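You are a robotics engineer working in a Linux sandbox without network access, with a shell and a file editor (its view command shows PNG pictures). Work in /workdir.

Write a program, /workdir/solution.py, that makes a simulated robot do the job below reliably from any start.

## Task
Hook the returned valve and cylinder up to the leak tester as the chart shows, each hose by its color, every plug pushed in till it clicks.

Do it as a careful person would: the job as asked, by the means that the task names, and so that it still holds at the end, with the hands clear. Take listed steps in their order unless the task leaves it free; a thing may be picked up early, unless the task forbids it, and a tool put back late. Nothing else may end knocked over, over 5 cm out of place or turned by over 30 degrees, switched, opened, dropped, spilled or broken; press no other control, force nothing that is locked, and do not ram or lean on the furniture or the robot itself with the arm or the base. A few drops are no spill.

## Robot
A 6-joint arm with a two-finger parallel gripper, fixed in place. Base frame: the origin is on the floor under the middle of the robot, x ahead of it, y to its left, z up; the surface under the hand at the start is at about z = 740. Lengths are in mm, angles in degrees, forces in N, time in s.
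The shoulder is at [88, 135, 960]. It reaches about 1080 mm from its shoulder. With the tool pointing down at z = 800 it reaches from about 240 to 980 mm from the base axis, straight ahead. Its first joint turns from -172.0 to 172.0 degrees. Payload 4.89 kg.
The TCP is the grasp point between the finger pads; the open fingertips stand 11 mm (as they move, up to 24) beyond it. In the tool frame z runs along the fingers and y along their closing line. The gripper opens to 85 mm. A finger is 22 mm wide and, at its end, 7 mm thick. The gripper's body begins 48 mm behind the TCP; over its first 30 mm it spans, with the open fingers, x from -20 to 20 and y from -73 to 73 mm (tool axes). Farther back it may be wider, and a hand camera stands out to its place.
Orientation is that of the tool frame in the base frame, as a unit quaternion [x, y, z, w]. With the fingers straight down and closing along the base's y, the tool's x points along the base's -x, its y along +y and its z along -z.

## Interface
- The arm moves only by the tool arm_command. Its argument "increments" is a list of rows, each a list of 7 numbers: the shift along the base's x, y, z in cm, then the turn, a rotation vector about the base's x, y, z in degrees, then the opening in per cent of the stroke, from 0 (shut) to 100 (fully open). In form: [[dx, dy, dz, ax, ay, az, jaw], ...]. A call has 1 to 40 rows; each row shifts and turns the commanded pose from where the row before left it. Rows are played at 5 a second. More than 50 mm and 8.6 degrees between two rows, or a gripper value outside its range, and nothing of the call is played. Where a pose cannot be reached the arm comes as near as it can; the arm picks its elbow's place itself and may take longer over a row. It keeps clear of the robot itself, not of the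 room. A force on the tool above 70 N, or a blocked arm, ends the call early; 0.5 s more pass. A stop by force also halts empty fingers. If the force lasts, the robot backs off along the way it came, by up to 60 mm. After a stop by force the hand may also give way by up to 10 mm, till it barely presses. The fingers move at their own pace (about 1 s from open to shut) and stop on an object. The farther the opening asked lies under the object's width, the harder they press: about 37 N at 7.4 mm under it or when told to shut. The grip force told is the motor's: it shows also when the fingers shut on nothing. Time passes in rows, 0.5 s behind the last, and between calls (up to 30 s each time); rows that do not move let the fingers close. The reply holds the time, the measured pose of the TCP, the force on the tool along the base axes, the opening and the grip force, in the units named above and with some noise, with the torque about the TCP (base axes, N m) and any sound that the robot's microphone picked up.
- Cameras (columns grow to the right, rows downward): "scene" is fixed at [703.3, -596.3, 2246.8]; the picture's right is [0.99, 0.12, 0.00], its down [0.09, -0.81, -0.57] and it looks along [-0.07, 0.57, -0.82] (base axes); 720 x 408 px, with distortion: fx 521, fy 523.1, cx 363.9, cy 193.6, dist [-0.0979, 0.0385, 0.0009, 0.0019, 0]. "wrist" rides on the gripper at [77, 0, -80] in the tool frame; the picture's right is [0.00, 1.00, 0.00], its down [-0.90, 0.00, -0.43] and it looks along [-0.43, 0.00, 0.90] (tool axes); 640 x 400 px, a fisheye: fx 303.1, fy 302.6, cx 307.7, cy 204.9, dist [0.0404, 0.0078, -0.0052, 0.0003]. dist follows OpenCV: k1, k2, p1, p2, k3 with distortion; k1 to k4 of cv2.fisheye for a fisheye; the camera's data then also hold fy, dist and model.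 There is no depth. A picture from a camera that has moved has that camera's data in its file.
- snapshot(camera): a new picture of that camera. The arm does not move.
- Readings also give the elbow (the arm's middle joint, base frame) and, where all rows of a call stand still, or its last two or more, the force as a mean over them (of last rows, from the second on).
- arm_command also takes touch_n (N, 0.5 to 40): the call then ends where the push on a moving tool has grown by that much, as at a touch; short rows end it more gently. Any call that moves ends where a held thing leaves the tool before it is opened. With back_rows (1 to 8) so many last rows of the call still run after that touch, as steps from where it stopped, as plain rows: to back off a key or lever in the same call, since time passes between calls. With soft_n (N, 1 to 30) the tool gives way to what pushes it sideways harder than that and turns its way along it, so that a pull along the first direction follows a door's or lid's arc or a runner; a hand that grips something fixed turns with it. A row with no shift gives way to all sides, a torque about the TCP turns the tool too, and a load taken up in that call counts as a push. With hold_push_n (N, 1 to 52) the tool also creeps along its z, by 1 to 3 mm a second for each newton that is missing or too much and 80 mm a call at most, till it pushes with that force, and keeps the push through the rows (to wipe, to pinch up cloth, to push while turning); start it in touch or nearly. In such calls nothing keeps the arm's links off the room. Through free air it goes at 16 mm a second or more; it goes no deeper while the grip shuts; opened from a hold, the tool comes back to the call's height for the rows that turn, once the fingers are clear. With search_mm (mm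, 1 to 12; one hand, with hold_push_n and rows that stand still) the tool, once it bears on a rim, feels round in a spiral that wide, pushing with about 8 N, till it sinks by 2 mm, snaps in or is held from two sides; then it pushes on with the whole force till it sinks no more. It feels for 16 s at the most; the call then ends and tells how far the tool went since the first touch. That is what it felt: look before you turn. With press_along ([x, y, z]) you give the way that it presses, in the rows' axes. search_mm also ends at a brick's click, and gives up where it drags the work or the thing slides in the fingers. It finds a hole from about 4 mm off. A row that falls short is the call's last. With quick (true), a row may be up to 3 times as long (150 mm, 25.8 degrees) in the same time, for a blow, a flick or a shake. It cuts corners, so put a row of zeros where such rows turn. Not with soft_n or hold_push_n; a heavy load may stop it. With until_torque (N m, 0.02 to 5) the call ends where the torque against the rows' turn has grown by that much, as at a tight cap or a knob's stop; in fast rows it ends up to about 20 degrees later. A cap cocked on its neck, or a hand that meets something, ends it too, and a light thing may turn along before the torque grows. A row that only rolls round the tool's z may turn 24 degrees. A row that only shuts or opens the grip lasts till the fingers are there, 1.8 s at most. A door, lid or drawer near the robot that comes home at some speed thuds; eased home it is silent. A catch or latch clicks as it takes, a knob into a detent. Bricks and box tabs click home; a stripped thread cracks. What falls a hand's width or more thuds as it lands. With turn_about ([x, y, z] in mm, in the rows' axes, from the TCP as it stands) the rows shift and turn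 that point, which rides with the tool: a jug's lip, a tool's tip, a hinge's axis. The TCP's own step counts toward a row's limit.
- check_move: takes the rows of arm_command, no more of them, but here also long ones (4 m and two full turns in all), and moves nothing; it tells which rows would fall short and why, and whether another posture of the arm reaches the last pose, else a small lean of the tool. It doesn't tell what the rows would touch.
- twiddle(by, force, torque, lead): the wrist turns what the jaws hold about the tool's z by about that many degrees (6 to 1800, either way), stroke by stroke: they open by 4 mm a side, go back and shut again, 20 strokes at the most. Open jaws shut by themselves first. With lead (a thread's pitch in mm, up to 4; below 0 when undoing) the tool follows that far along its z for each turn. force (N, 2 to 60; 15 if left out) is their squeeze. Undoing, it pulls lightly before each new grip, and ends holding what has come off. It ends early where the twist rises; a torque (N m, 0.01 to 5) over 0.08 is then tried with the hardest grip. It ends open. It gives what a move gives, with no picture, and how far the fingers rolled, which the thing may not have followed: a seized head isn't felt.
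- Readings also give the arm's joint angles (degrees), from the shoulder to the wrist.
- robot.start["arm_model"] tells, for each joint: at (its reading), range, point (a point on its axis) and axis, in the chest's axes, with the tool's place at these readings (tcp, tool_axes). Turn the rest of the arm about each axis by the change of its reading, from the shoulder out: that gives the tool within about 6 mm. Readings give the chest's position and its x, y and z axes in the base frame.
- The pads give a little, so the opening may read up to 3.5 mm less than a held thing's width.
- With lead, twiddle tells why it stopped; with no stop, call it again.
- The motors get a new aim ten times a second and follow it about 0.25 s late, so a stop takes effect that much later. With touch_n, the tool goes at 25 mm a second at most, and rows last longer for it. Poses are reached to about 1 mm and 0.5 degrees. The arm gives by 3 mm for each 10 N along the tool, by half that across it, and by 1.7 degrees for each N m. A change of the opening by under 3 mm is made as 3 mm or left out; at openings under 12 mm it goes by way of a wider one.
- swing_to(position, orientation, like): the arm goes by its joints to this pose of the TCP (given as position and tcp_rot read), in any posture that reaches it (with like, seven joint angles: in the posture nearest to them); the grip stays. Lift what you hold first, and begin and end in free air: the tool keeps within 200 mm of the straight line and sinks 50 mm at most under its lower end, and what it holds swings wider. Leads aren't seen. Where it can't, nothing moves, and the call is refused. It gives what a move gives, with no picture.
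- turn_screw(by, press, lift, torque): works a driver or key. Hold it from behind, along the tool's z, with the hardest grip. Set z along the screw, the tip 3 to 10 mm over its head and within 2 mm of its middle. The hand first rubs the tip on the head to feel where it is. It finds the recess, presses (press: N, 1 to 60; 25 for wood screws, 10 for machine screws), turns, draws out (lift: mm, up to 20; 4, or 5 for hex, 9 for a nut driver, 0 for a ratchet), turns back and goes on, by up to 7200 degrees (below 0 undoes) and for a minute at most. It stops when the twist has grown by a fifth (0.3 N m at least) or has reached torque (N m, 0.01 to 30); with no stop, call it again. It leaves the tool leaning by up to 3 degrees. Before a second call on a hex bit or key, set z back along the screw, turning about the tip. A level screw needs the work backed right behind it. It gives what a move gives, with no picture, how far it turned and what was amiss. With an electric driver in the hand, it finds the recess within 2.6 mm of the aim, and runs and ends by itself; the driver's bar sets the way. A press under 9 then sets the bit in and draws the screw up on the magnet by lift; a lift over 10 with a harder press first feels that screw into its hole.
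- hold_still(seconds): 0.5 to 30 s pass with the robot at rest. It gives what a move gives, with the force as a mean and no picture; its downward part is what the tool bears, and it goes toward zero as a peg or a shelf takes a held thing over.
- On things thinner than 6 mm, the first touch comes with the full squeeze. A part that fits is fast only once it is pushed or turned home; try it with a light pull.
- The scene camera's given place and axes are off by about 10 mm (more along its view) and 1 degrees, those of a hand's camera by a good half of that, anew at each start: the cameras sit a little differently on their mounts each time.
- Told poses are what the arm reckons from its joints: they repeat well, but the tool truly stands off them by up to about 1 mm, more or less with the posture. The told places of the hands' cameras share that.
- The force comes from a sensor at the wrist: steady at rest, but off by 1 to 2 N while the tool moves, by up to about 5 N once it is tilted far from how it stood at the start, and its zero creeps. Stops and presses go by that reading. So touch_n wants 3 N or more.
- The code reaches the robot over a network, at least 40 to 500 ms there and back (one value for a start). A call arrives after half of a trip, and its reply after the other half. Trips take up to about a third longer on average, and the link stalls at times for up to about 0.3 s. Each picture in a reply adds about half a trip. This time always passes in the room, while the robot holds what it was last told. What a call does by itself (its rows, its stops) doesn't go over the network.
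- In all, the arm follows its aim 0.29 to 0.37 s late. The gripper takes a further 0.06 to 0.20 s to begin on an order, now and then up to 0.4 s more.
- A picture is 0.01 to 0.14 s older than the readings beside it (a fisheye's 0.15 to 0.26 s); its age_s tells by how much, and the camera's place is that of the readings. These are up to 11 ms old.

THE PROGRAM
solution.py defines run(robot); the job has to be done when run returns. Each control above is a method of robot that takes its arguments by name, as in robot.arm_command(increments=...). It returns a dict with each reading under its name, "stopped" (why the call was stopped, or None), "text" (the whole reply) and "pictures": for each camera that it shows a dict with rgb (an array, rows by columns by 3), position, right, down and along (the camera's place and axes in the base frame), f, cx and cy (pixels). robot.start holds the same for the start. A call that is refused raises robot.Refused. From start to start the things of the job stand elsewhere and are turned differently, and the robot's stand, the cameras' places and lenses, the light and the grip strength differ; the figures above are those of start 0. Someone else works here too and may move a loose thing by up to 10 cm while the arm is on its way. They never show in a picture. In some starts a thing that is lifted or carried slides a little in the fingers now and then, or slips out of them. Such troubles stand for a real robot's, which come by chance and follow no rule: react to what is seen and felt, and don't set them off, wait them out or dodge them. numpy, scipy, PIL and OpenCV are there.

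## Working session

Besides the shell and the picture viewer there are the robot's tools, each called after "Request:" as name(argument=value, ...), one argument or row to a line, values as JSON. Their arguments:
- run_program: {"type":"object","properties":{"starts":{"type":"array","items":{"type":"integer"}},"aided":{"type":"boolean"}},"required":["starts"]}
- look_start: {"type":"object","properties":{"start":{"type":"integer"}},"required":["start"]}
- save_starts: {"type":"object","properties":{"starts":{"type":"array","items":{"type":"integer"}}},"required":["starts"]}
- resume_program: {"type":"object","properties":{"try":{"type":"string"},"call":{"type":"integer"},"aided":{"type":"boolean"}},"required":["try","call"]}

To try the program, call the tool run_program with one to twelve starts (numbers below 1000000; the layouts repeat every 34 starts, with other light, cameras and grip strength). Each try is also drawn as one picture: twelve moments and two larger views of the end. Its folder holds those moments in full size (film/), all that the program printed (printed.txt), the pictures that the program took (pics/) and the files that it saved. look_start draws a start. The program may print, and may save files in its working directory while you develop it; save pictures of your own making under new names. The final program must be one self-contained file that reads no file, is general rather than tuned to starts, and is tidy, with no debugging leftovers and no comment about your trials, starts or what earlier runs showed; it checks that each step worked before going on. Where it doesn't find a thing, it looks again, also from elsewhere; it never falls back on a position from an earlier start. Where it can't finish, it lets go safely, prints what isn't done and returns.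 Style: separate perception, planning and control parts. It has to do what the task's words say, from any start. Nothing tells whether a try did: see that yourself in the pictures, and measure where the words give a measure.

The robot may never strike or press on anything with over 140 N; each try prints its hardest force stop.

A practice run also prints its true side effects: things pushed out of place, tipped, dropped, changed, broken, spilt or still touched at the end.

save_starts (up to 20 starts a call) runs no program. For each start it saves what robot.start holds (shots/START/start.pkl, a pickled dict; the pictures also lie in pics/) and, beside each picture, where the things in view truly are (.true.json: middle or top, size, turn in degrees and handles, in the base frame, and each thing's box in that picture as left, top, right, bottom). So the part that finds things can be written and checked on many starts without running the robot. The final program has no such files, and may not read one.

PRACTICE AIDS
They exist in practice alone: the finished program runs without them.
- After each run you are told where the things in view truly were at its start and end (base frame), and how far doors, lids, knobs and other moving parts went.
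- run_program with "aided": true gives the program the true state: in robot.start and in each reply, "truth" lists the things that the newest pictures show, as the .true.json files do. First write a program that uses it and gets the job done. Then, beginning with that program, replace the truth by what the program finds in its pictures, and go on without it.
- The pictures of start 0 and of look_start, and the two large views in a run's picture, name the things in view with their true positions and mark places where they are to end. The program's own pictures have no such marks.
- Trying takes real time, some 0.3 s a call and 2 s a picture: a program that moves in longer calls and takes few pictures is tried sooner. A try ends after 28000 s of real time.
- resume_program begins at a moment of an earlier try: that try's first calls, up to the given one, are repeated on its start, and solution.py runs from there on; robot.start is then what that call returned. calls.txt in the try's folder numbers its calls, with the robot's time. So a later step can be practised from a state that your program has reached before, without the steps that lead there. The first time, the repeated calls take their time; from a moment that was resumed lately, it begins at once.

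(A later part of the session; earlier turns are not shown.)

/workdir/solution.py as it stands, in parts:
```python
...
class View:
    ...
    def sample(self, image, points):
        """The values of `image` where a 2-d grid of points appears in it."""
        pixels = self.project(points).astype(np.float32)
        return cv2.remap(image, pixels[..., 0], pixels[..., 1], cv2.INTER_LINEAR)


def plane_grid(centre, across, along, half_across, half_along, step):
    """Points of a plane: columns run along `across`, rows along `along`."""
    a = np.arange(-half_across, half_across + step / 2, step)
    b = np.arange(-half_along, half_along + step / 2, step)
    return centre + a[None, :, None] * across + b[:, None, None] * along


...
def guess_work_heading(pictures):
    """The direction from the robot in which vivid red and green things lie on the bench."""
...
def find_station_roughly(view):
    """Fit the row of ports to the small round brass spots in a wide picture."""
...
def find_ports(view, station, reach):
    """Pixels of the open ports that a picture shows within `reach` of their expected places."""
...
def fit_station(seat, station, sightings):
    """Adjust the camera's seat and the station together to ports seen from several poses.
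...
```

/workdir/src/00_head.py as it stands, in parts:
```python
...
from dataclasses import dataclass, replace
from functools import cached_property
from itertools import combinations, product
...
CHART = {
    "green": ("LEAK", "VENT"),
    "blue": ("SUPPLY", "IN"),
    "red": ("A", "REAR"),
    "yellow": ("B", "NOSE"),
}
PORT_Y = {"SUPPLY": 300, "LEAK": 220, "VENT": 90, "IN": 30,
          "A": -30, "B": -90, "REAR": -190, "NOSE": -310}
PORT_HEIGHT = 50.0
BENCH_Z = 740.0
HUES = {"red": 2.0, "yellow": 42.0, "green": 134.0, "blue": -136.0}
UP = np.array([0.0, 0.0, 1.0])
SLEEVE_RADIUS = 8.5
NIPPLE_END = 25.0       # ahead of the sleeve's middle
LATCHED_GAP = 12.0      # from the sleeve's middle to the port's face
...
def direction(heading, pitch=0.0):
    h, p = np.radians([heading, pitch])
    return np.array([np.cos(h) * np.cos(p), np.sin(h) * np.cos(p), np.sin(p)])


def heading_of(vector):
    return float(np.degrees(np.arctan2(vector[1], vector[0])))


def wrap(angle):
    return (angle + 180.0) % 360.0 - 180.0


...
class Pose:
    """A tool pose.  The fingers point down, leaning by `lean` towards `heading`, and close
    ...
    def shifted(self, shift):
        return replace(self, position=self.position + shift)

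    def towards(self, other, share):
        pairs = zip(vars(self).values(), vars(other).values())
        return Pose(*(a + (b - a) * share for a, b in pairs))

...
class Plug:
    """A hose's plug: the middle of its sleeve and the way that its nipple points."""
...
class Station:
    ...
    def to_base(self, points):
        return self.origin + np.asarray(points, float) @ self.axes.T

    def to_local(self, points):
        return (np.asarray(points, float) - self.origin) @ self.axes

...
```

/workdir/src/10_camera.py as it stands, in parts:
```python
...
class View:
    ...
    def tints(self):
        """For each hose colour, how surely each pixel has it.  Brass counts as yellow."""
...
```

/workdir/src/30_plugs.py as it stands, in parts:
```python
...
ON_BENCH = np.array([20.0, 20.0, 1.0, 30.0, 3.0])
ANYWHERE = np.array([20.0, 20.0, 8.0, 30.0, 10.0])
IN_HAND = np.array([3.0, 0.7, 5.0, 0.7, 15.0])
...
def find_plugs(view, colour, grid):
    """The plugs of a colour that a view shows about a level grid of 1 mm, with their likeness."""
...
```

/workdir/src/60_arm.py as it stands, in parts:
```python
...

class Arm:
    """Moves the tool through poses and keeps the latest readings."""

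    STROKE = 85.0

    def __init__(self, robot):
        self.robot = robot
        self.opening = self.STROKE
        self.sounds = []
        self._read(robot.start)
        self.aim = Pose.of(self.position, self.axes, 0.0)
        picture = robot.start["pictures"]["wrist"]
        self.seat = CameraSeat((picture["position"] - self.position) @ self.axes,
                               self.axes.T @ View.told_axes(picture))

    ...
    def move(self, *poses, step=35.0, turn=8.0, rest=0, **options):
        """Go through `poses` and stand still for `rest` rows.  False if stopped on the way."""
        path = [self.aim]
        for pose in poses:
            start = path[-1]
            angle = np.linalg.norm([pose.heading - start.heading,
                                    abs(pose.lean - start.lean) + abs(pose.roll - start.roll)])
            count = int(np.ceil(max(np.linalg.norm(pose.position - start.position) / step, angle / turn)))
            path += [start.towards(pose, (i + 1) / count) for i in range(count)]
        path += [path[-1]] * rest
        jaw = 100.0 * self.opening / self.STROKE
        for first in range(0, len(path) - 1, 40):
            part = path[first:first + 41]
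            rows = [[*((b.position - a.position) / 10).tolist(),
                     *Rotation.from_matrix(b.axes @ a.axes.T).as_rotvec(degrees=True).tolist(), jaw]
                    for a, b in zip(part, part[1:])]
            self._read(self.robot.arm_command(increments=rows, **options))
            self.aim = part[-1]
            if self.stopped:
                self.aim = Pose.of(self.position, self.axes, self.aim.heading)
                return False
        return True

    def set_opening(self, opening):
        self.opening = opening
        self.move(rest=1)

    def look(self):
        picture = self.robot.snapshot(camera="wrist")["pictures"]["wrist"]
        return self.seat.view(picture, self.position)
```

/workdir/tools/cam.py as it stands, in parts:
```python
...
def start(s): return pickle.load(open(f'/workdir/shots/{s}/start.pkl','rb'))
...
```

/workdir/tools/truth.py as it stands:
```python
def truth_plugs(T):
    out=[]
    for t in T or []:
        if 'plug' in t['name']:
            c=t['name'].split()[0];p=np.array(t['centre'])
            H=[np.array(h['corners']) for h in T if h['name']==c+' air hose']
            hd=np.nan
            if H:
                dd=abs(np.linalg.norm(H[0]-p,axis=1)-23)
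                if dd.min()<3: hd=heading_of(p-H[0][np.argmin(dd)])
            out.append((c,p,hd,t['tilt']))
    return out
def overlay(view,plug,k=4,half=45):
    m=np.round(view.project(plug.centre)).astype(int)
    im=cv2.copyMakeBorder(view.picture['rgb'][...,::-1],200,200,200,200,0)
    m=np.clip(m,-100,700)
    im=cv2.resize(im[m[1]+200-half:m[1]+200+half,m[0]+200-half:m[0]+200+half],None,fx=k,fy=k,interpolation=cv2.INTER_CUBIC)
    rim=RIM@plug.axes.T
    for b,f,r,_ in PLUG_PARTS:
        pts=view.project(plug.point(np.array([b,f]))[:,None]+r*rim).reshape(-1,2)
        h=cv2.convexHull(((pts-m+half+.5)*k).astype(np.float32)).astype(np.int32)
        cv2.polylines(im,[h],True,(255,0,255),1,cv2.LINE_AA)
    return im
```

View /workdir/v/a.png

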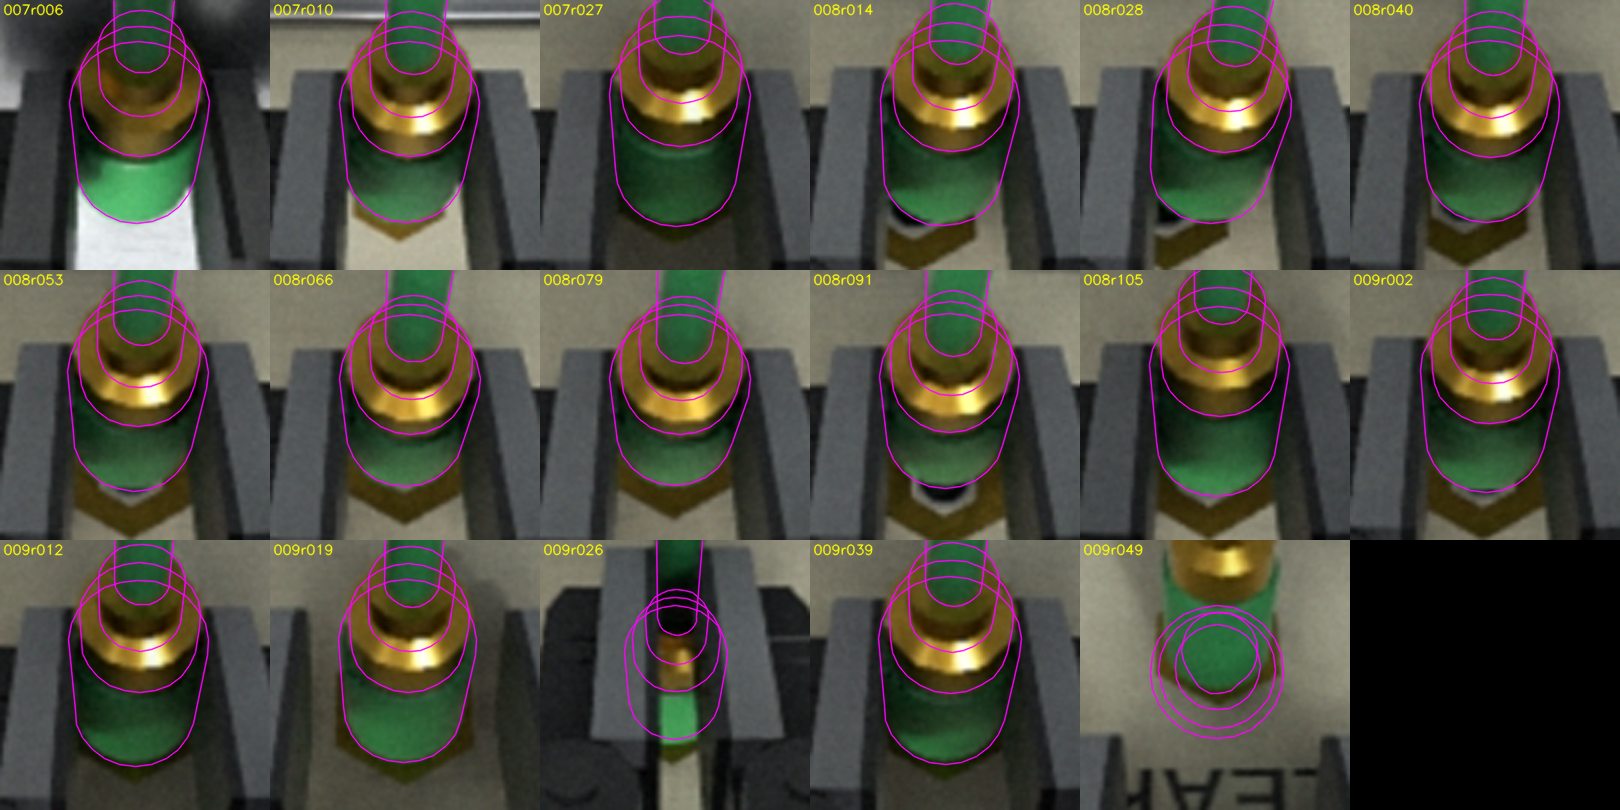

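```bash
cd /workdir && cat >> src/30_plugs.py <<'E'
def trace_hose(view, plug, bench):
    """Points 5 mm apart on a plug's hose, as far as the view shows it, as if on the bench."""
    own = view.tints[plug.colour]
    others = sum(view.tints.values()) - own
    point, heading = plug.point(-30.0) * [1, 1, 0] + UP * (bench + 4.0), plug.heading + 180.0
    turns, points = np.arange(-42, 43, 6), []
    while len(points) < 80:
        ways = np.array([direction(heading + turn) for turn in turns])
        ahead = point + ways[:, None] * np.arange(3.0, 19.0, 3.0)[:, None]
        fits = (view.sample(own, ahead) + 0.35 * view.sample(others, ahead)).mean(axis=1)
        best = np.argmax(fits - 0.003 * np.abs(turns))
        if fits[best] < 0.25:
            break
        point, heading = point + 5.0 * ways[best], heading + turns[best]
        points.append(point)
    return np.array(points).reshape(-1, 3)


def clutter(view, points, colours=tuple(HUES)):
    """How surely hoses or plugs of these colours lie at a 2-d grid of points."""
    return np.max([view.sample(view.tints[colour], points) for colour in colours], axis=0)


@dataclass(frozen=True)
class Sighting:
    """A loose plug and the view that shows it best."""
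    plug: Plug
    likeness: float
    view: View


def loose_plugs(view, station, colours):
    """The plugs that a view shows on the bench in front of the devices."""
    grid = plane_grid(station.to_base([-240.0, 0.0, SLEEVE_RADIUS]), *station.axes.T[:2], 250, 600, 1.0)
    return [Sighting(plug, likeness, view) for colour in colours
            for plug, likeness in find_plugs(view, colour, grid)
            if likeness > 0.55 and station.to_local(plug.centre)[0] < 0]


def distinct(sightings):
    """The best of the sightings of each plug, best first."""
    kept = []
    for sighting in sorted(sightings, key=lambda s: -s.likeness):
        if all(other.plug.colour != sighting.plug.colour
               or np.linalg.norm(other.plug.centre - sighting.plug.centre) > 16 for other in kept):
            kept.append(sighting)
    return kept


E
cat > src/40_room.py <<'E'
# ======================================================================================
# Planning: room for the hand
# ======================================================================================

# Boxes in the station frame, as ranges of x, y and z.
FIXTURES = (
    ((0, 130), (176, 344), (0, 168)),       # tester
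    ((-15, 0), (190, 330), (96, 154)),      # its gauges
    ((0, 60), (-120, 120), (0, 90)),        # valve
    ((10, 50), (-28, 48), (90, 122)),       # its coil
    ((0, 65), (-328, -172), (0, 90)),       # cylinder
    ((18, 46), (-390, -328), (30, 70)),     # its rod
    ((-4, 60), (-350, 370), (0, 6)),        # feet
    ((65, 300), (-240, 240), (0, 275)),     # chart
    ((280, 400), (-900, 900), (0, 700)),    # back panel
)
FINGER_END = 24.0
FINGER_HALF_WIDTH = 11.0
FINGER_THICKNESS = 7.0
WRIST_OFFSET = 242.0


@lru_cache(maxsize=None)
def hand_spheres(opening):
    """Centres in the tool frame and radii of spheres that outline the hand and the wrist."""
    half, points = opening / 2, []
    for z in np.arange(FINGER_END, -97, -6):
        x = np.interp(-z, [-1, 0, 30, 31, 48, 49], [FINGER_HALF_WIDTH, 14.5, 14.5, 17, 17, 20])
        y = np.interp(-z, [-FINGER_END, 8, 20, 34, 62, 80, 96],
                      [half + FINGER_THICKNESS, half + 13, half + 30, half + 33, 68, 68, 40])
        points += product((-x, 0.0, x), np.linspace(-y, y, 9), [z])
    points += product(np.linspace(-57, -33, 5), np.linspace(-18, 18, 4), np.linspace(-122, -75, 6))
    points += product(np.linspace(38, 100, 7), np.linspace(-16, 16, 4), np.linspace(-118, -80, 5))
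    balls = [(0, 0, z, 42) for z in range(-112, -200, -20)] + [(0, 0, -WRIST_OFFSET, 75)]
    spheres = np.array([(*point, 0) for point in points] + balls, float)
    return spheres[:, :3], spheres[:, 3]


class Room:
    """Tells where the hand fits among the devices and finds ways there."""

    def __init__(self, station, shoulder, plugged):
        self.station, self.shoulder = station, shoulder
        stubs = [((-45, 0), (PORT_Y[port] - 9, PORT_Y[port] + 9), (PORT_HEIGHT - 9, PORT_HEIGHT + 9))
                 for port in plugged]
        boxes = np.array([*FIXTURES, *stubs], float)
        self.middles, self.halves = boxes.mean(axis=2), (boxes[..., 1] - boxes[..., 0]) / 2

    def clearance(self, pose, opening):
        centres, radii = hand_spheres(opening)
        points = self.station.to_local(pose.position + centres @ pose.axes.T)
        gaps = np.abs(points[:, None] - self.middles) - self.halves
        distances = np.linalg.norm(np.maximum(gaps, 0), axis=2) + np.minimum(gaps.max(axis=2), 0)
        return float((distances.min(axis=1) - radii).min())

    def unwound(self, heading, position):
        """The same heading, counted so that the wrist never turns through its stop."""
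        outward = heading_of(position - self.shoulder)
        return outward + wrap(heading - outward)

    def reaches(self, pose):
        wrist = pose.position - WRIST_OFFSET * pose.axes[:, 2] - self.shoulder
        return 280 < np.linalg.norm(wrist[:2]) < 890 and abs(pose.heading - heading_of(wrist)) < 160

    def admits(self, pose, opening, margin):
        return self.reaches(pose) and self.clearance(pose, opening) >= margin

    def raised(self, pose, height, setback=0.0):
        """The pose, at least `height` over the bench and `setback` before the devices."""
        x, y, z = self.station.to_local(pose.position)
        return replace(pose, position=self.station.to_base([min(x, -setback), y, max(z, height)]))

    def route(self, start, goal, opening, height):
        """Poses that lead to `goal`, crossing over at `height` or more; the roomiest if all are tight."""
        wanted = min(12.0, self.clearance(start, opening) - 0.5, self.clearance(goal, opening) - 0.5)
        best = None
        for extra, setback in ((0, 0), (0, 100), (0, 160), (50, 0), (50, 160), (110, 0), (180, 0)):
            poses = [start, self.raised(start, height + extra), self.raised(start, height + extra, setback),
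                     self.raised(goal, height + extra, setback), self.raised(goal, height + extra), goal]
            least = min(self.clearance(a.towards(b, share), opening)
                        for a, b in zip(poses, poses[1:]) for share in np.linspace(0, 1, 2 + a.steps_to(b, 15, 8)))
            if least >= wanted:
                return poses[1:]
            if best is None or least > best[0]:
                best = least, poses[1:]
        return best[1]


E
cat > src/50_grasps.py <<'E'
# ======================================================================================
# Planning: grasps and the order of work
# ======================================================================================

BEST_LEAN = 30.0
GRIP_SETBACK = 2.5      # of the fingers' middle behind the sleeve's, to keep them off the port
RELEASE_OPENING = 26.0


@dataclass(frozen=True)
class Hold:
    """A plug's middle and axis in the tool frame."""
    colour: str
    centre: np.ndarray
    axis: np.ndarray

    @staticmethod
    def of(plug, position, axes):
        return Hold(plug.colour, (plug.centre - position) @ axes, plug.axes[:, 0] @ axes)

    @property
    def backwards(self):
        return self.axis[0] > 0

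    @property
    def level_lean(self):
        """The tool's lean at which the plug lies level."""
        return float(np.degrees(np.arctan(self.axis[2] / -self.axis[0])))

    def plug(self, position, axes):
        axis = axes @ self.axis
        return Plug(self.colour, position + axes @ self.centre, heading_of(axis), np.degrees(np.arcsin(axis[2])))

    def pose(self, along, point, heading, lean):
        """The tool pose that brings the plug's point `along` its axis to `point`."""
        turned = Pose(np.zeros(3), heading, lean)
        return turned.shifted(point - turned.axes @ (self.centre + along * self.axis))


@dataclass(frozen=True)
class Grasp:
    pose: Pose
    opening: float
    cost: float

    def above(self, height):
        up = Rotation.from_euler("ZX", [self.pose.heading, self.pose.roll], degrees=True).apply(UP)
        return self.pose.shifted(height * up)


def pinch_pose(point, floor, heading, lean, roll, opening):
    """The tool pose with `point` between the pads and the fingers' lowest corner at `floor`."""
    turned = Pose(np.zeros(3), heading, lean, roll)
    rise = turned.axes[2]
    corner = FINGER_END * rise[2] - FINGER_HALF_WIDTH * abs(rise[0]) - (opening / 2 + FINGER_THICKNESS) * abs(rise[1])
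    depth = (point[2] - floor + corner) / rise[2]
    return turned.shifted(point - depth * turned.axes[:, 2])


def finger_clutter(view, point, heading, radius, opening, aside):
    """The areas in mm² of other hoses under the open fingers, and between them and the thing."""
    ahead, left = direction(heading), direction(heading + 90)
    grid = plane_grid(point - 3.0 * ahead, left, ahead, 34, 11, 1.0)
    seen, across = clutter(view, grid).sum(axis=0), np.arange(-34, 35)
    inside = np.abs(across - aside) - opening / 2
    beside = np.abs(across) > radius + 2.0
    return seen[beside & (inside > -1) & (inside < FINGER_THICKNESS + 1.5)].sum(), seen[beside & (inside <= -1)].sum()


def insertion_pose(room, hold, port, depth):
    """The pose with the held nipple `depth` into a port, as level as the room at the port allows."""
    station = room.station
    heading = room.unwound(station.heading, station.origin)

    def pose(inward, lean):
        return hold.pose(NIPPLE_END, station.port(port) + inward * station.axes[:, 0], heading, lean)

    if hold.backwards:
        return None
    for lean in hold.level_lean + np.array([0.0, 2.0, -2.0, 4.0, -4.0]):
        if 5 < lean < 42 and room.admits(pose(NIPPLE_END - LATCHED_GAP - 3.0, lean), RELEASE_OPENING, 3.0):
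            return pose(depth, lean)
    return None


def plan_grasp(room, view, plug, port=None):
    """The best grasp on a plug's sleeve: one to plug it in at `port`, or else any."""
    bench = room.station.origin[2]
    point = plug.point(-GRIP_SETBACK)
    floor = max(point[2] - SLEEVE_RADIUS, bench) + 1.0
    spreads = []
    for opening, aside in ((34.0, 0.0), (28.0, 0.0), (23.0, 0.0), (28.0, 2.5), (28.0, -2.5)):
        under, between = finger_clutter(view, point - 3.0 * UP, plug.heading, SLEEVE_RADIUS, opening, aside)
        spreads.append(((under + between) / 8 + (34 - opening) / 8 + abs(aside) / 5, opening, aside))
    options = []
    for (cost, opening, aside), lean, roll, turn in product(
            spreads, (30, 22, 14) if port else (0, 15, 30), (0, 8, -8, 15, -15), (0,) if port else (0, 180)):
        cost += abs(lean - (BEST_LEAN if port else 15)) / 10 + abs(roll) / 6 + turn / 90
        options.append((cost, opening, aside, lean + plug.pitch * np.cos(np.radians(turn)), roll, turn))
    for cost, opening, aside, lean, roll, turn in sorted(options):
        pose = pinch_pose(point, floor, room.unwound(plug.heading + turn, point), lean, roll, opening)
        grasp = Grasp(pose.shifted(aside * plug.axes[:, 1]), opening, cost)
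        if (-30 < lean < 42 and all(room.admits(grasp.above(height), opening, 3.0) for height in (0, 25, 50))
                and (port is None or insertion_pose(room, Hold.of(plug, pose.position, pose.axes), port, 0.0))):
            return grasp
    return None


def choose_port(station, plug, partners, ports):
    """The open port for a plug, such that the two ends of its hose need not cross."""
    if len(ports) == 2 and partners:
        return ports[int((partners[0].centre - plug.centre) @ plug.axes[:, 1] > 0)]
    return min(ports, key=lambda port: np.linalg.norm(station.port(port) - plug.centre))


@dataclass(frozen=True)
class Errand:
    """A plug to be taken to a port."""
    sighting: Sighting
    port: str
    cost: float


def plan_errands(room, sightings, open_ports, setbacks):
    """What could be plugged in next, easiest first.  `setbacks` are plugs whose errands failed."""
    station, errands = room.station, []
    for colour, ports in open_ports.items():
        own = [s for s in sightings if s.plug.colour == colour][:len(ports) + 1]
        loose = [other for other in open_ports if other != colour and len(open_ports[other]) == 2]
        for sighting in own:
            plug, view = sighting.plug, sighting.view
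            port = choose_port(station, plug, [s.plug for s in own if s is not sighting], ports)
            direct, indirect = plan_grasp(room, view, plug, port), plan_grasp(room, view, plug)
            cost = min(direct.cost if direct else np.inf, indirect.cost + 10 if indirect else np.inf, 30)
            cost += 8 * len(ports) + 60 * max(0.76 - sighting.likeness, 0)
            cost -= station.to_local(plug.centre)[0] / 100
            hose = trace_hose(view, plug, station.origin[2])
            if loose and len(hose):
                cost += min(4 * clutter(view, hose[None], loose).sum(), 8)
            cost += 12 * sum(other.colour == colour and np.linalg.norm(other.centre - plug.centre) < 15
                             for other in setbacks)
            errands.append(Errand(sighting, port, cost))
    return sorted(errands, key=lambda errand: errand.cost)


def plan_lay_down(room, hold, views, near):
    """A pose that lays the held plug on a free spot close to `near`, facing the devices."""
    station, options = room.station, []
    others = [colour for colour in HUES if colour != hold.colour]
    for x, y, turn in product((-110, -140, -170, -200, -240), range(-90, 91, 30), (0, 35, -35, 70, -70)):
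        spot = station.to_base([x, station.to_local(near)[1] + y, SLEEVE_RADIUS + 1.0])
        heading = station.heading + turn
        grid = plane_grid(spot, direction(heading), direction(heading + 90), 36, 32, 4.0)
        busy = max(clutter(view, grid, others).sum() for view in views)
        options.append((busy + np.linalg.norm(spot - near) / 30 + abs(turn) / 25, heading, tuple(spot)))
    for _, heading, spot in sorted(options):
        spot = np.array(spot)
        pose = hold.pose(0.0, spot, room.unwound(heading + 180 * hold.backwards, spot),
                         np.clip(hold.level_lean, -25, 35))
        if room.admits(pose, RELEASE_OPENING, 15.0):
            return pose
    return None


E
python3 - <<'E'
s=open('src/00_head.py').read()
s=s.replace('import cached_property','import cached_property, lru_cache')
s=s.replace('''    def towards(self, other, share):''','''    def steps_to(self, other, step, turn):
        """How many steps of at most `step` mm and `turn` degrees lead to another pose."""
        angle = np.hypot(other.heading - self.heading, abs(other.lean - self.lean) + abs(other.roll - self.roll))
        return int(np.ceil(max(np.linalg.norm(other.position - self.position) / step, angle / turn) - 1e-6))

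    def towards(self, other, share):''')
open('src/00_head.py','w').write(s)
s=open('src/60_arm.py').read()
s=s.replace('''            angle = np.linalg.norm([pose.heading - start.heading,
                                    abs(pose.lean - start.lean) + abs(pose.roll - start.roll)])
            count = int(np.ceil(max(np.linalg.norm(pose.position - start.position) / step, angle / turn)))
''','''            count = start.steps_to(pose, step, turn)
''')
s=s.replace('''    def set_opening(self, opening):
        self.opening = opening
        self.move(rest=1)
''','''    def settle(self, pose, **options):
        """Go to a pose in free air and take out what the arm falls short by."""
        for _ in range(3):
            if not self.move(pose, rest=3, **options):
                return False
            self.aim = Pose.of(self.position, self.axes, pose.heading)
            if self.aim.steps_to(pose, 0.35, 0.4) <= 1:
                break
        return True

    def set_opening(self, opening):
        if opening != self.opening:
            self.opening = opening
            self.move(rest=1)
''')
s=s.replace('''        self.aim = Pose.of(self.position, self.axes, 0.0)
''','''        self.aim = Pose.of(self.position, self.axes, 0.0)
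        self.shoulder = np.add(robot.start["chest position"], robot.start["arm_model"]["point"][0])
''')
s=s.replace('''class Arm:''','''class Setback(Exception):
    """A step did not work out."""


class Arm:''')
open('src/60_arm.py','w').write(s)
E
cat > src/70_survey.py <<'E'

# ======================================================================================
# Control: finding the station
# ======================================================================================

# Tool poses for measuring the ports: x, y, z in the station frame, turn from its heading, lean, roll.
PORT_VIEWS = (
    (-170, 30, 200, 0, 15, 0), (-130, 310, 150, -25, 10, -15), (-110, 240, 110, 0, 32, 0),
    (-130, 190, 150, 30, 10, 20), (-120, 40, 140, -35, 5, -20), (-100, 0, 100, 0, 32, 0),
    (-120, -60, 140, 35, 5, 20), (-120, -190, 140, -30, 10, -20), (-100, -250, 110, 0, 32, 0),
    (-130, -290, 150, 25, 10, 15),
)


def measure_station(arm, station):
    """Refine a rough station, and the camera's seat, from close views.  None if they disagree."""
    sightings, seat, miss = [], arm.seat, None
    for x, y, z, turn, lean, roll in PORT_VIEWS:
        arm.move(Pose(station.to_base([x, y, z]), station.heading + turn, lean, roll), rest=3)
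        picture = arm.look().picture
        found = find_ports(seat.view(picture, arm.position), station, 28 if miss is None else 12)
        sightings.append((picture, arm.position, found))
        if sum(len(ports) for *_, ports in sightings) < 3:
            return None
        seat, station, miss = fit_station(seat, station, sightings)
        if miss > 2.0:
            return None
    if sum(len(ports) for *_, ports in sightings) < 14:
        return None
    arm.seat = seat
    return station


def locate_station(arm, pictures):
    """Look round the bench until the row of ports is found and measured."""
    guess = guess_work_heading(pictures) or 0.0
    for radius, turn in product((520, 430, 600), (0, 25, -25, 50, -50, 80, -80)):
        heading = guess + turn
        lookout = Pose(radius * direction(heading) + (BENCH_Z + 340) * UP, heading, 25.0)
        arm.move(replace(arm.aim, position=np.append(arm.aim.position[:2], lookout.position[2])), lookout, rest=3)
        rough = find_station_roughly(arm.look())
        station = rough and measure_station(arm, rough)
        if station:
            return station
    return None


E
cat > src/80_job.py <<'E'
# ======================================================================================
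# Control: the job
# ======================================================================================

# Places for an overview in the station frame; the first two are always used.
OVERVIEWS = ((-120, 150), (-120, -150), (-270, -150), (-270, 150), (-90, 360), (-50, 0), (-90, -360))
TRAVEL_HEIGHT = 130.0
CARRY_HEIGHT = 90.0
STIFFNESS = 5.0         # N/mm, of the arm with a plug in a port
MOST_PUSH = 36.0
MOST_ERRANDS = 40


class HookUp:
    """Takes the plugs to their ports one by one, checking each step."""

    def __init__(self, arm, station):
        self.arm, self.station = arm, station
        self.plugged = set()
        self.setbacks = []
        self.overviews = []
        self.hold = None

    @property
    def room(self):
        return Room(self.station, self.arm.shoulder, self.plugged)

    @property
    def open_ports(self):
        ports = {colour: [port for port in pair if port not in self.plugged] for colour, pair in CHART.items()}
        return {colour: names for colour, names in ports.items() if names}

    def go(self, goal, rest=3):
        """Travel to a pose, low and slowly if a plug is held."""
        arm = self.arm
        height, step, opening = (CARRY_HEIGHT, 18.0, 17.0) if self.hold else (TRAVEL_HEIGHT, 35.0, arm.opening)
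        if not arm.move(*self.room.route(arm.aim, goal, opening, height), step=step, rest=rest):
            raise Setback(f"the arm was stopped: {arm.stopped}")

    # ---- Looking ----------------------------------------------------------------------

    def survey(self):
        """Look over the bench until the loose plugs are found."""
        station, wanted, found = self.station, self.open_ports, []
        self.overviews = []
        for x, y in OVERVIEWS:
            pose = Pose(station.to_base([x, y, 240.0]), station.heading, -10.0)
            if not self.room.reaches(pose):
                continue
            self.go(pose)
            self.overviews.append(self.arm.look())
            found = distinct(found + loose_plugs(self.overviews[-1], station, wanted))
            sure = [s.plug.colour for s in found if s.likeness > 0.7]
            if len(self.overviews) > 1 and all(sure.count(c) >= len(ports) for c, ports in wanted.items()):
                break
        return found

    def inspect(self, sighting):
        """A closer sighting of the same plug, from above."""
        plug, room = sighting.plug, self.room
        poses = (Pose(plug.centre + 50 * direction(heading) + height * UP, room.unwound(heading, plug.centre))
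                 for height in (120, 180, 240) for heading in (plug.heading, self.station.heading))
        pose = next((pose for pose in poses if room.admits(pose, self.arm.opening, 15.0)), None)
        if pose is None:
            raise Setback("the plug is out of reach")
        self.go(pose)
        view = self.arm.look()
        nearby = find_plugs(view, plug.colour, plane_grid(plug.centre, *np.eye(3)[:2], 45, 45, 1.0))
        nearby = [seen for seen, likeness in nearby if likeness > 0.55]
        if not nearby:
            raise Setback("the plug is not where it was seen")
        seen = min(nearby, key=lambda other: np.linalg.norm(other.centre - plug.centre))
        fits = fit_plug([view], seen, ON_BENCH), fit_plug([view, sighting.view], seen, ANYWHERE)
        plug, likeness = fits[int(fits[1][1] > min(fits[0][1], sighting.likeness) - 0.1)]
        return Sighting(plug, likeness, view)

    def check_hold(self):
        """Measure how the plug sits between the fingers."""
        arm = self.arm
        if not 14.5 < arm.width < 19.5:
            raise Setback(f"the fingers are {arm.width:.1f} mm apart, not on a sleeve")
        view, expected = arm.look(), self.hold.plug(arm.position, arm.axes)
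        fits = [fit_plug([view], replace(expected, pitch=expected.pitch + tip), IN_HAND) for tip in (0, 15, -15)]
        plug, likeness = max(fits, key=lambda fit: fit[1] + 0.02 * (fit is fits[0]))
        if likeness < 0.55:
            raise Setback("no plug is seen between the fingers")
        self.hold = Hold.of(plug, arm.position, arm.axes)

    # ---- Picking up and laying down ---------------------------------------------------

    def pick(self, sighting, port):
        """Grip a plug: for `port` if there is room for that, else in any way."""
        arm, plug = self.arm, sighting.plug

        def plan():
            grasps = plan_grasp(self.room, sighting.view, plug, port), plan_grasp(self.room, sighting.view, plug)
            grasp = grasps[0] or grasps[1]
            if grasp is None or grasp.cost > 14:
                raise Setback("there is no room for the fingers at the plug")
            return grasp

        grasp = plan()
        arm.set_opening(grasp.opening)
        self.go(grasp.above(50.0))
        plug, likeness = fit_plug([sighting.view, arm.look()], plug, ANYWHERE)
        if likeness < 0.55:
            raise Setback("the plug has moved")
        if plug.centre[2] < self.station.origin[2] + SLEEVE_RADIUS + 2.0 and abs(plug.pitch) < 4:
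            plug, _ = fit_plug([sighting.view], plug, ON_BENCH)
            plug = replace(plug, centre=np.append(plug.centre[:2], self.station.origin[2] + SLEEVE_RADIUS), pitch=0.0)
        grasp, earlier = plan(), grasp
        arm.set_opening(grasp.opening)
        if earlier.pose.steps_to(grasp.pose, 10, 10) > 1:
            self.go(grasp.above(50.0))
        self.descend(grasp)
        self.hold = Hold.of(plug, arm.position, arm.axes)
        self.hold = replace(self.hold, centre=self.hold.centre * [1, 0, 1])
        arm.set_opening(0.0)
        arm.move(rest=2)
        if not 14.5 < arm.width < 19.5:
            raise Setback(f"the fingers shut to {arm.width:.1f} mm, not on a sleeve")
        arm.move(grasp.above(50.0), step=12.0)

    def descend(self, grasp):
        arm = self.arm
        arm.settle(grasp.above(28.0))
        if not arm.move(grasp.pose, step=4.0, rest=2, touch_n=5.0):
            short = arm.position[2] - grasp.pose.position[2]
            arm.move(arm.aim.shifted(1.5 * UP), rest=1)
            if short > 2.0:
                raise Setback(f"a finger met something {short:.0f} mm early")

    def lay_down(self, near):
        """Lay the held plug on the bench where it can be gripped anew."""
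        pose = plan_lay_down(self.room, self.hold, self.overviews, near)
        if pose:
            self.go(pose.shifted(30.0 * UP), rest=0)
            self.arm.move(pose, step=4.0, touch_n=5.0)
        self.let_go()

    def let_go(self):
        """Open the fingers a little and draw them back."""
        arm = self.arm
        arm.set_opening(max(arm.opening, RELEASE_OPENING, round(arm.width) + 6.0 * (arm.opening == 0)))
        self.hold = None
        arm.move(arm.aim.shifted(-25.0 * arm.aim.axes[:, 2] + 25.0 * UP), step=10.0, rest=2)

    # ---- Plugging in ------------------------------------------------------------------

    def port_pose(self, port, depth):
        pose = insertion_pose(self.room, self.hold, port, depth)
        if pose is None:
            raise Setback("the plug sits askew in the fingers")
        return pose

    def depth(self, port):
        """How far the held nipple is in the port, if it has not slid in the fingers."""
        tip = self.hold.plug(self.arm.position, self.arm.axes).point(NIPPLE_END)
        return (tip - self.station.port(port)) @ self.station.axes[:, 0]

    def plug_in(self, port):
        arm, station = self.arm, self.station
        self.go(self.port_pose(port, -60.0))
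        for aside in ((0, 0), (0, 0), (0, -2), (0, 2), (2, 0), (-2, 0)):
            self.check_hold()
            arm.move(self.port_pose(port, -30.0), step=10.0)
            arm.settle(self.port_pose(port, -5.0).shifted(station.axes[:, 1:] @ aside), step=8.0)
            rest_force = arm.force
            if self.enter(port, rest_force):
                return self.push_home(port, rest_force)
            arm.move(arm.aim.shifted(-12.0 * station.axes[:, 0]), self.port_pose(port, -40.0), step=6.0, rest=3)
        raise Setback(f"the nipple does not enter {port}")

    def advance(self, distance, rest_force, give=0.0):
        """Move into the port, yielding sideways by the share `give`.  Returns the push in N."""
        arm, axes = self.arm, self.station.axes
        sideways = np.clip(give * (arm.force - rest_force) @ axes[:, 1:] / STIFFNESS, -0.8, 0.8)
        arm.move(arm.aim.shifted(axes @ [distance, *sideways]), step=2.0, rest=3)
        return -(arm.force - rest_force) @ axes[:, 0]

    def enter(self, port, rest_force):
        """Feed the nipple into the port's mouth.  False if it bears on the rim instead."""
        push = self.advance(5.0, rest_force)
        for _ in range(8):
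            if self.depth(port) > 4.5:
                return True
            if push > 10.0:
                break
            push = self.advance(1.5, rest_force, 0.6)
        return False

    def push_home(self, port, rest_force):
        arm = self.arm
        arm.sounds.clear()
        push = 0.0
        for _ in range(14):
            push = self.advance(1.5, rest_force, 0.6)
            if arm.sounds or push > MOST_PUSH:
                break
        clicked = bool(arm.sounds)
        for _ in range(3):
            push = self.advance(-push / STIFFNESS, rest_force, 0.8)
        if not clicked:
            raise Setback(f"the plug did not click into {port}")
        pull = -self.advance(-2.0, rest_force)
        self.advance(2.0, rest_force, 0.8)
        if pull < 4.0:
            raise Setback(f"the plug is not fast in {port}")
        self.plugged.add(port)
        self.let_go()

    # ---- The whole job ----------------------------------------------------------------

    def do_errand(self, errand):
        sighting = self.inspect(errand.sighting)
        self.pick(sighting, errand.port)
        if insertion_pose(self.room, self.hold, errand.port, 0.0):
            self.plug_in(errand.port)
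        else:
            self.lay_down(sighting.plug.centre)

    def recover(self):
        """After a setback, leave the hand empty and clear."""
        arm = self.arm
        if self.hold and arm.width > 3.0 and self.station.to_local(arm.position)[2] > 45.0:
            arm.move(self.room.raised(arm.aim, 0.0, 70.0), step=6.0)
            self.lay_down(arm.position)
        else:
            self.let_go()

    def work(self):
        for _ in range(MOST_ERRANDS):
            if not self.open_ports:
                break
            errands = plan_errands(self.room, self.survey(), self.open_ports, self.setbacks)
            if not errands:
                break
            try:
                self.do_errand(errands[0])
            except Setback as setback:
                print(f"{errands[0].sighting.plug.colour} to {errands[0].port}: {setback}")
                self.setbacks.append(errands[0].sighting.plug)
                self.recover()
        self.go(Pose(self.station.to_base([-220.0, 0.0, 280.0]), self.station.heading))


def run(robot):
    arm = Arm(robot)
    station = locate_station(arm, robot.start["pictures"])
    if station is None:
        print("Not done: the tester, valve and cylinder were not found; no hose is connected.")
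        return
    job = HookUp(arm, station)
    arm.set_opening(34.0)
    job.work()
    for colour, ports in job.open_ports.items():
        print(f"Not done: the {colour} hose is not in {' and '.join(ports)}.")
    if not job.open_ports:
        print("All four hoses are connected.")
E
cat > dev/trace.py <<'E'


# ---- dev harness
import pickle as _pk, time as _tm
exec(open('/workdir/tools/truth.py').read())
_LOG=open('log.txt','w'); _S={'truth':None,'n':0,'pics':[],'clock':0,'job':None}
def _w(*a): print(f"[{_S['n']} t{_S['clock']:.0f}]",*a,file=_LOG,flush=True)
def _fmt(x):
    j=_S['job']
    if isinstance(x,Plug):
        s=f"{x.colour}{j.station.to_local(x.centre).round(1).tolist()} h{wrap(x.heading-j.station.heading):.0f} p{x.pitch:.1f}"
        T=[t for t in truth_plugs(_S['truth']) if t[0]==x.colour]
        if T:
            t=min(T,key=lambda t:np.linalg.norm(t[1]-x.centre)); s+=f" err{((x.centre-t[1])@x.axes).round(1).tolist()} tilt{t[3]}"
        return s
    if isinstance(x,Sighting): return _fmt(x.plug)+f" L{x.likeness:.2f}"
    if isinstance(x,Errand): return f"<{_fmt(x.sighting)} ->{x.port} c{x.cost:.1f}>"
    if isinstance(x,Pose): return f"P{j.station.to_local(x.position).round(1).tolist()} h{x.heading-j.station.heading:.0f} l{x.lean:.0f} r{x.roll:.0f}"
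    if isinstance(x,Grasp): return f"G({_fmt(x.pose)} o{x.opening} c{x.cost:.1f})"
    if isinstance(x,np.ndarray): return str(x.round(1).tolist())
    if isinstance(x,(list,tuple)): return '; '.join(_fmt(y) for y in x)
    if isinstance(x,float): return f"{x:.2f}"
    return str(x)
def _wrapm(name,post=None,quiet=False):
    f=getattr(HookUp,name)
    def g(self,*a,**k):
        _S['job']=self
        if not quiet: _w(name,_fmt(a))
        try: r=f(self,*a,**k)
        except Setback as e:
            _w('  !!',name,e); raise
        if post: _w('  ',name,'=>',post(self,r,a))
        return r
    setattr(HookUp,name,g)
_wrapm('survey',lambda s,r,a:f"{len(s.overviews)} views, "+' '.join(f"{x.plug.colour[0]}{s.station.to_local(x.plug.centre)[:2].round().astype(int).tolist()}h{wrap(x.plug.heading-s.station.heading):.0f}L{x.likeness:.2f}" for x in r),True)
_wrapm('inspect',lambda s,r,a:_fmt(r),True)
_wrapm('check_hold',lambda s,r,a:f"{_fmt(s.hold.plug(s.arm.position,s.arm.axes))} hold{_fmt(s.hold.centre)} lean{s.hold.level_lean:.1f} w{s.arm.width} L{_S['L']:.2f}",True)
_wrapm('advance',lambda s,r,a:f"{a[0]:.1f} x{s.station.to_local(s.hold.plug(s.arm.position,s.arm.axes).point(NIPPLE_END))[0]:.1f} F{_fmt((s.arm.force-a[1])@s.station.axes)} {s.arm.sounds}",True)
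for _n in ('do_errand','descend','lay_down','recover','tug','push_collar','regrip','verify','sweep'):
    if hasattr(HookUp,_n): _wrapm(_n)
_fp=fit_plug
def fit_plug(v,g,f):
    r=_fp(v,g,f)
    if f is IN_HAND: _S['L']=r[1] if _S.get('Lv') is not v[0] else max(_S['L'],r[1]); _S['Lv']=v[0]
    return r
class _R:
    def __init__(s,r): s.r=r; s.start=r.start; s.Refused=r.Refused
    def arm_command(s,**k):
        r=s.r.arm_command(**k); _S['n']+=1; _S['clock']=r['clock']
        if r['stopped'] or r.get('heard'): _w('    call:',r['stopped'],r.get('heard'),r['wrist_force'])
        return r
    def snapshot(s,**k):
        r=s.r.snapshot(**k); _S['n']+=1; _S['truth']=r.get('truth'); return r
_lk=Arm.look
def _look(self):
    import sys
    v=_lk(self); tag=sys._getframe(1).f_code.co_name
    p=dict(v.picture); p['rgb']=cv2.imencode('.png',p['rgb'])[1]
    _S['pics'].append(dict(n=_S['n'],tag=tag,picture=p,position=v.position,axes=v.axes,tcp=self.position,R=self.axes,truth=_S['truth'],width=self.width))
    return v
Arm.look=_look
_ls=locate_station
def locate_station(arm,p):
    st=_ls(arm,p); _S['st']=st and (st.origin,st.heading); _w('station',st and st.origin.round(1),st and round(st.heading,2),arm.seat.correction.round(1)); return st
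_run=run
def run(robot):
    t=_tm.process_time()
    try: _run(_R(robot))
    finally:
        _w('cpu',round(_tm.process_time()-t)); _pk.dump(dict(pics=_S['pics'],st=_S.get('st')),open('log.pkl','wb'))
E
cat src/*.py dev/trace.py > solution.py && python3 -c "import solution" ; rm -f log.txt; python3 -c "
import pickle;print(pickle.load(open('shots/0/start.pkl','rb')).keys())"
```

```text
dict_keys(['stopped', 'text', 'clock', 'position', 'tcp_rot', 'wrist_force', 'wrist_torque', 'grip_width', 'gripper_force', 'joint angles', 'elbow', 'chest position', 'chest axes', 'pictures', 'arm_model'])
```

Request:
run_program(
  starts=[2],
  aided=true,
)

```text
start 2: the program ran to its end; ended at 1589 s after 800 calls; force stops 0; side effects: none; picture: runs/012_start2/film.png
truly, at the start (base frame, mm): blue air hose middle [444.0, 322.0, 744.0]; blue hose plug middle [549.0, 224.0, 748.0], turned 73.0 degrees; blue hose plug middle [578.0, 268.0, 748.0], turned -146.0 degrees; green air hose middle [505.0, 461.0, 744.0]; green hose plug middle [596.0, 350.0, 748.0], turned -166.0 degrees; green hose plug middle [630.0, 390.0, 748.0], turned -174.0 degrees; red air hose middle [876.0, 87.0, 744.0]; red hose plug middle [807.0, 213.0, 748.0], turned 167.0 degrees; red hose plug middle [856.0, 229.0, 748.0], turned 37.0 degrees; yellow air hose middle [723.0, 44.0, 744.0]; yellow hose plug middle [638.0, 160.0, 748.0], turned 172.0 degrees; yellow hose plug middle [685.0, 183.0, 748.0], turned 155.0 degrees
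truly, at the end (base frame, mm): blue air hose middle [533.0, 414.0, 771.0]; blue hose plug middle [717.0, 406.0, 790.0], turned -43.0 degrees; blue hose plug middle [526.0, 596.0, 790.0], turned 146.0 degrees; green air hose middle [531.0, 398.0, 765.0]; green hose plug middle [674.0, 449.0, 790.0], turned -53.0 degrees; green hose plug middle [582.0, 540.0, 790.0], turned 151.0 degrees; red air hose middle [721.0, 209.0, 768.0]; red hose plug middle [759.0, 364.0, 790.0], turned -49.0 degrees; red hose plug middle [872.0, 250.0, 790.0], turned -47.0 degrees; yellow air hose middle [728.0, 46.0, 744.0]; yellow hose plug middle [674.0, 172.0, 748.0], turned 29.0 degrees; yellow hose plug middle [690.0, 185.0, 748.0], turned 87.0 degrees
red to A: the plug is not fast in A
yellow to B: there is no room for the fingers at the plug
yellow to B: there is no room for the fingers at the plug
yellow to B: there is no room for the fingers at the plug
yellow to NOSE: there is no room for the fingers at the plug
yellow to NOSE: there is no room for the fingers at the plug
yellow to B: there is no room for the fingers at the plug
yellow to B: there is no room for the fingers at the plug
yellow to B: there is no room for the fingers at the plug
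yellow to B: there is no room for the fingers at the plug
yellow to NOSE: there is no room for the fingers at the plug
yellow to NOSE: there is no room for the fingers at the plug
yellow to B: there is no room for the fingers at the plug
yellow to B: there is no room for the fingers at the plug
yellow to B: there is no room for the fingers at the plug
yellow to B: the plug is not where it was seen
yellow to B: there is no room for the fingers at the plug
yellow to B: there is no room for the fingers at the plug
yellow to B: there is no room for the fingers at the plug
yellow to B: there is no room for the fingers at the plug
yellow to B: there is no room for the fingers at the plug
yellow to B: there is no room for the fingers at the plug
yellow to B: there is no room for the fingers at the plug
yellow to B: there is no room for the fingers at the plug
yellow to B: there is no room for the fingers at the plug
yellow to B: there is no room for the fingers at the plug
yellow to B: there is no room for the fingers at the plug
yellow to B: there is no room for the fingers at the plug
yellow to B: there is no room for the fingers at the plug
yellow to B: there is no room for the fingers at the plug
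yellow to B: there is no room for the fingers at the plug
yellow to B: there is no room for the fingers at the plug
yellow to B: there is no room for the fingers at the plug
yellow to B: there is no room for the fingers at the plug
Not done: the yellow hose is not in B and NOSE.
```

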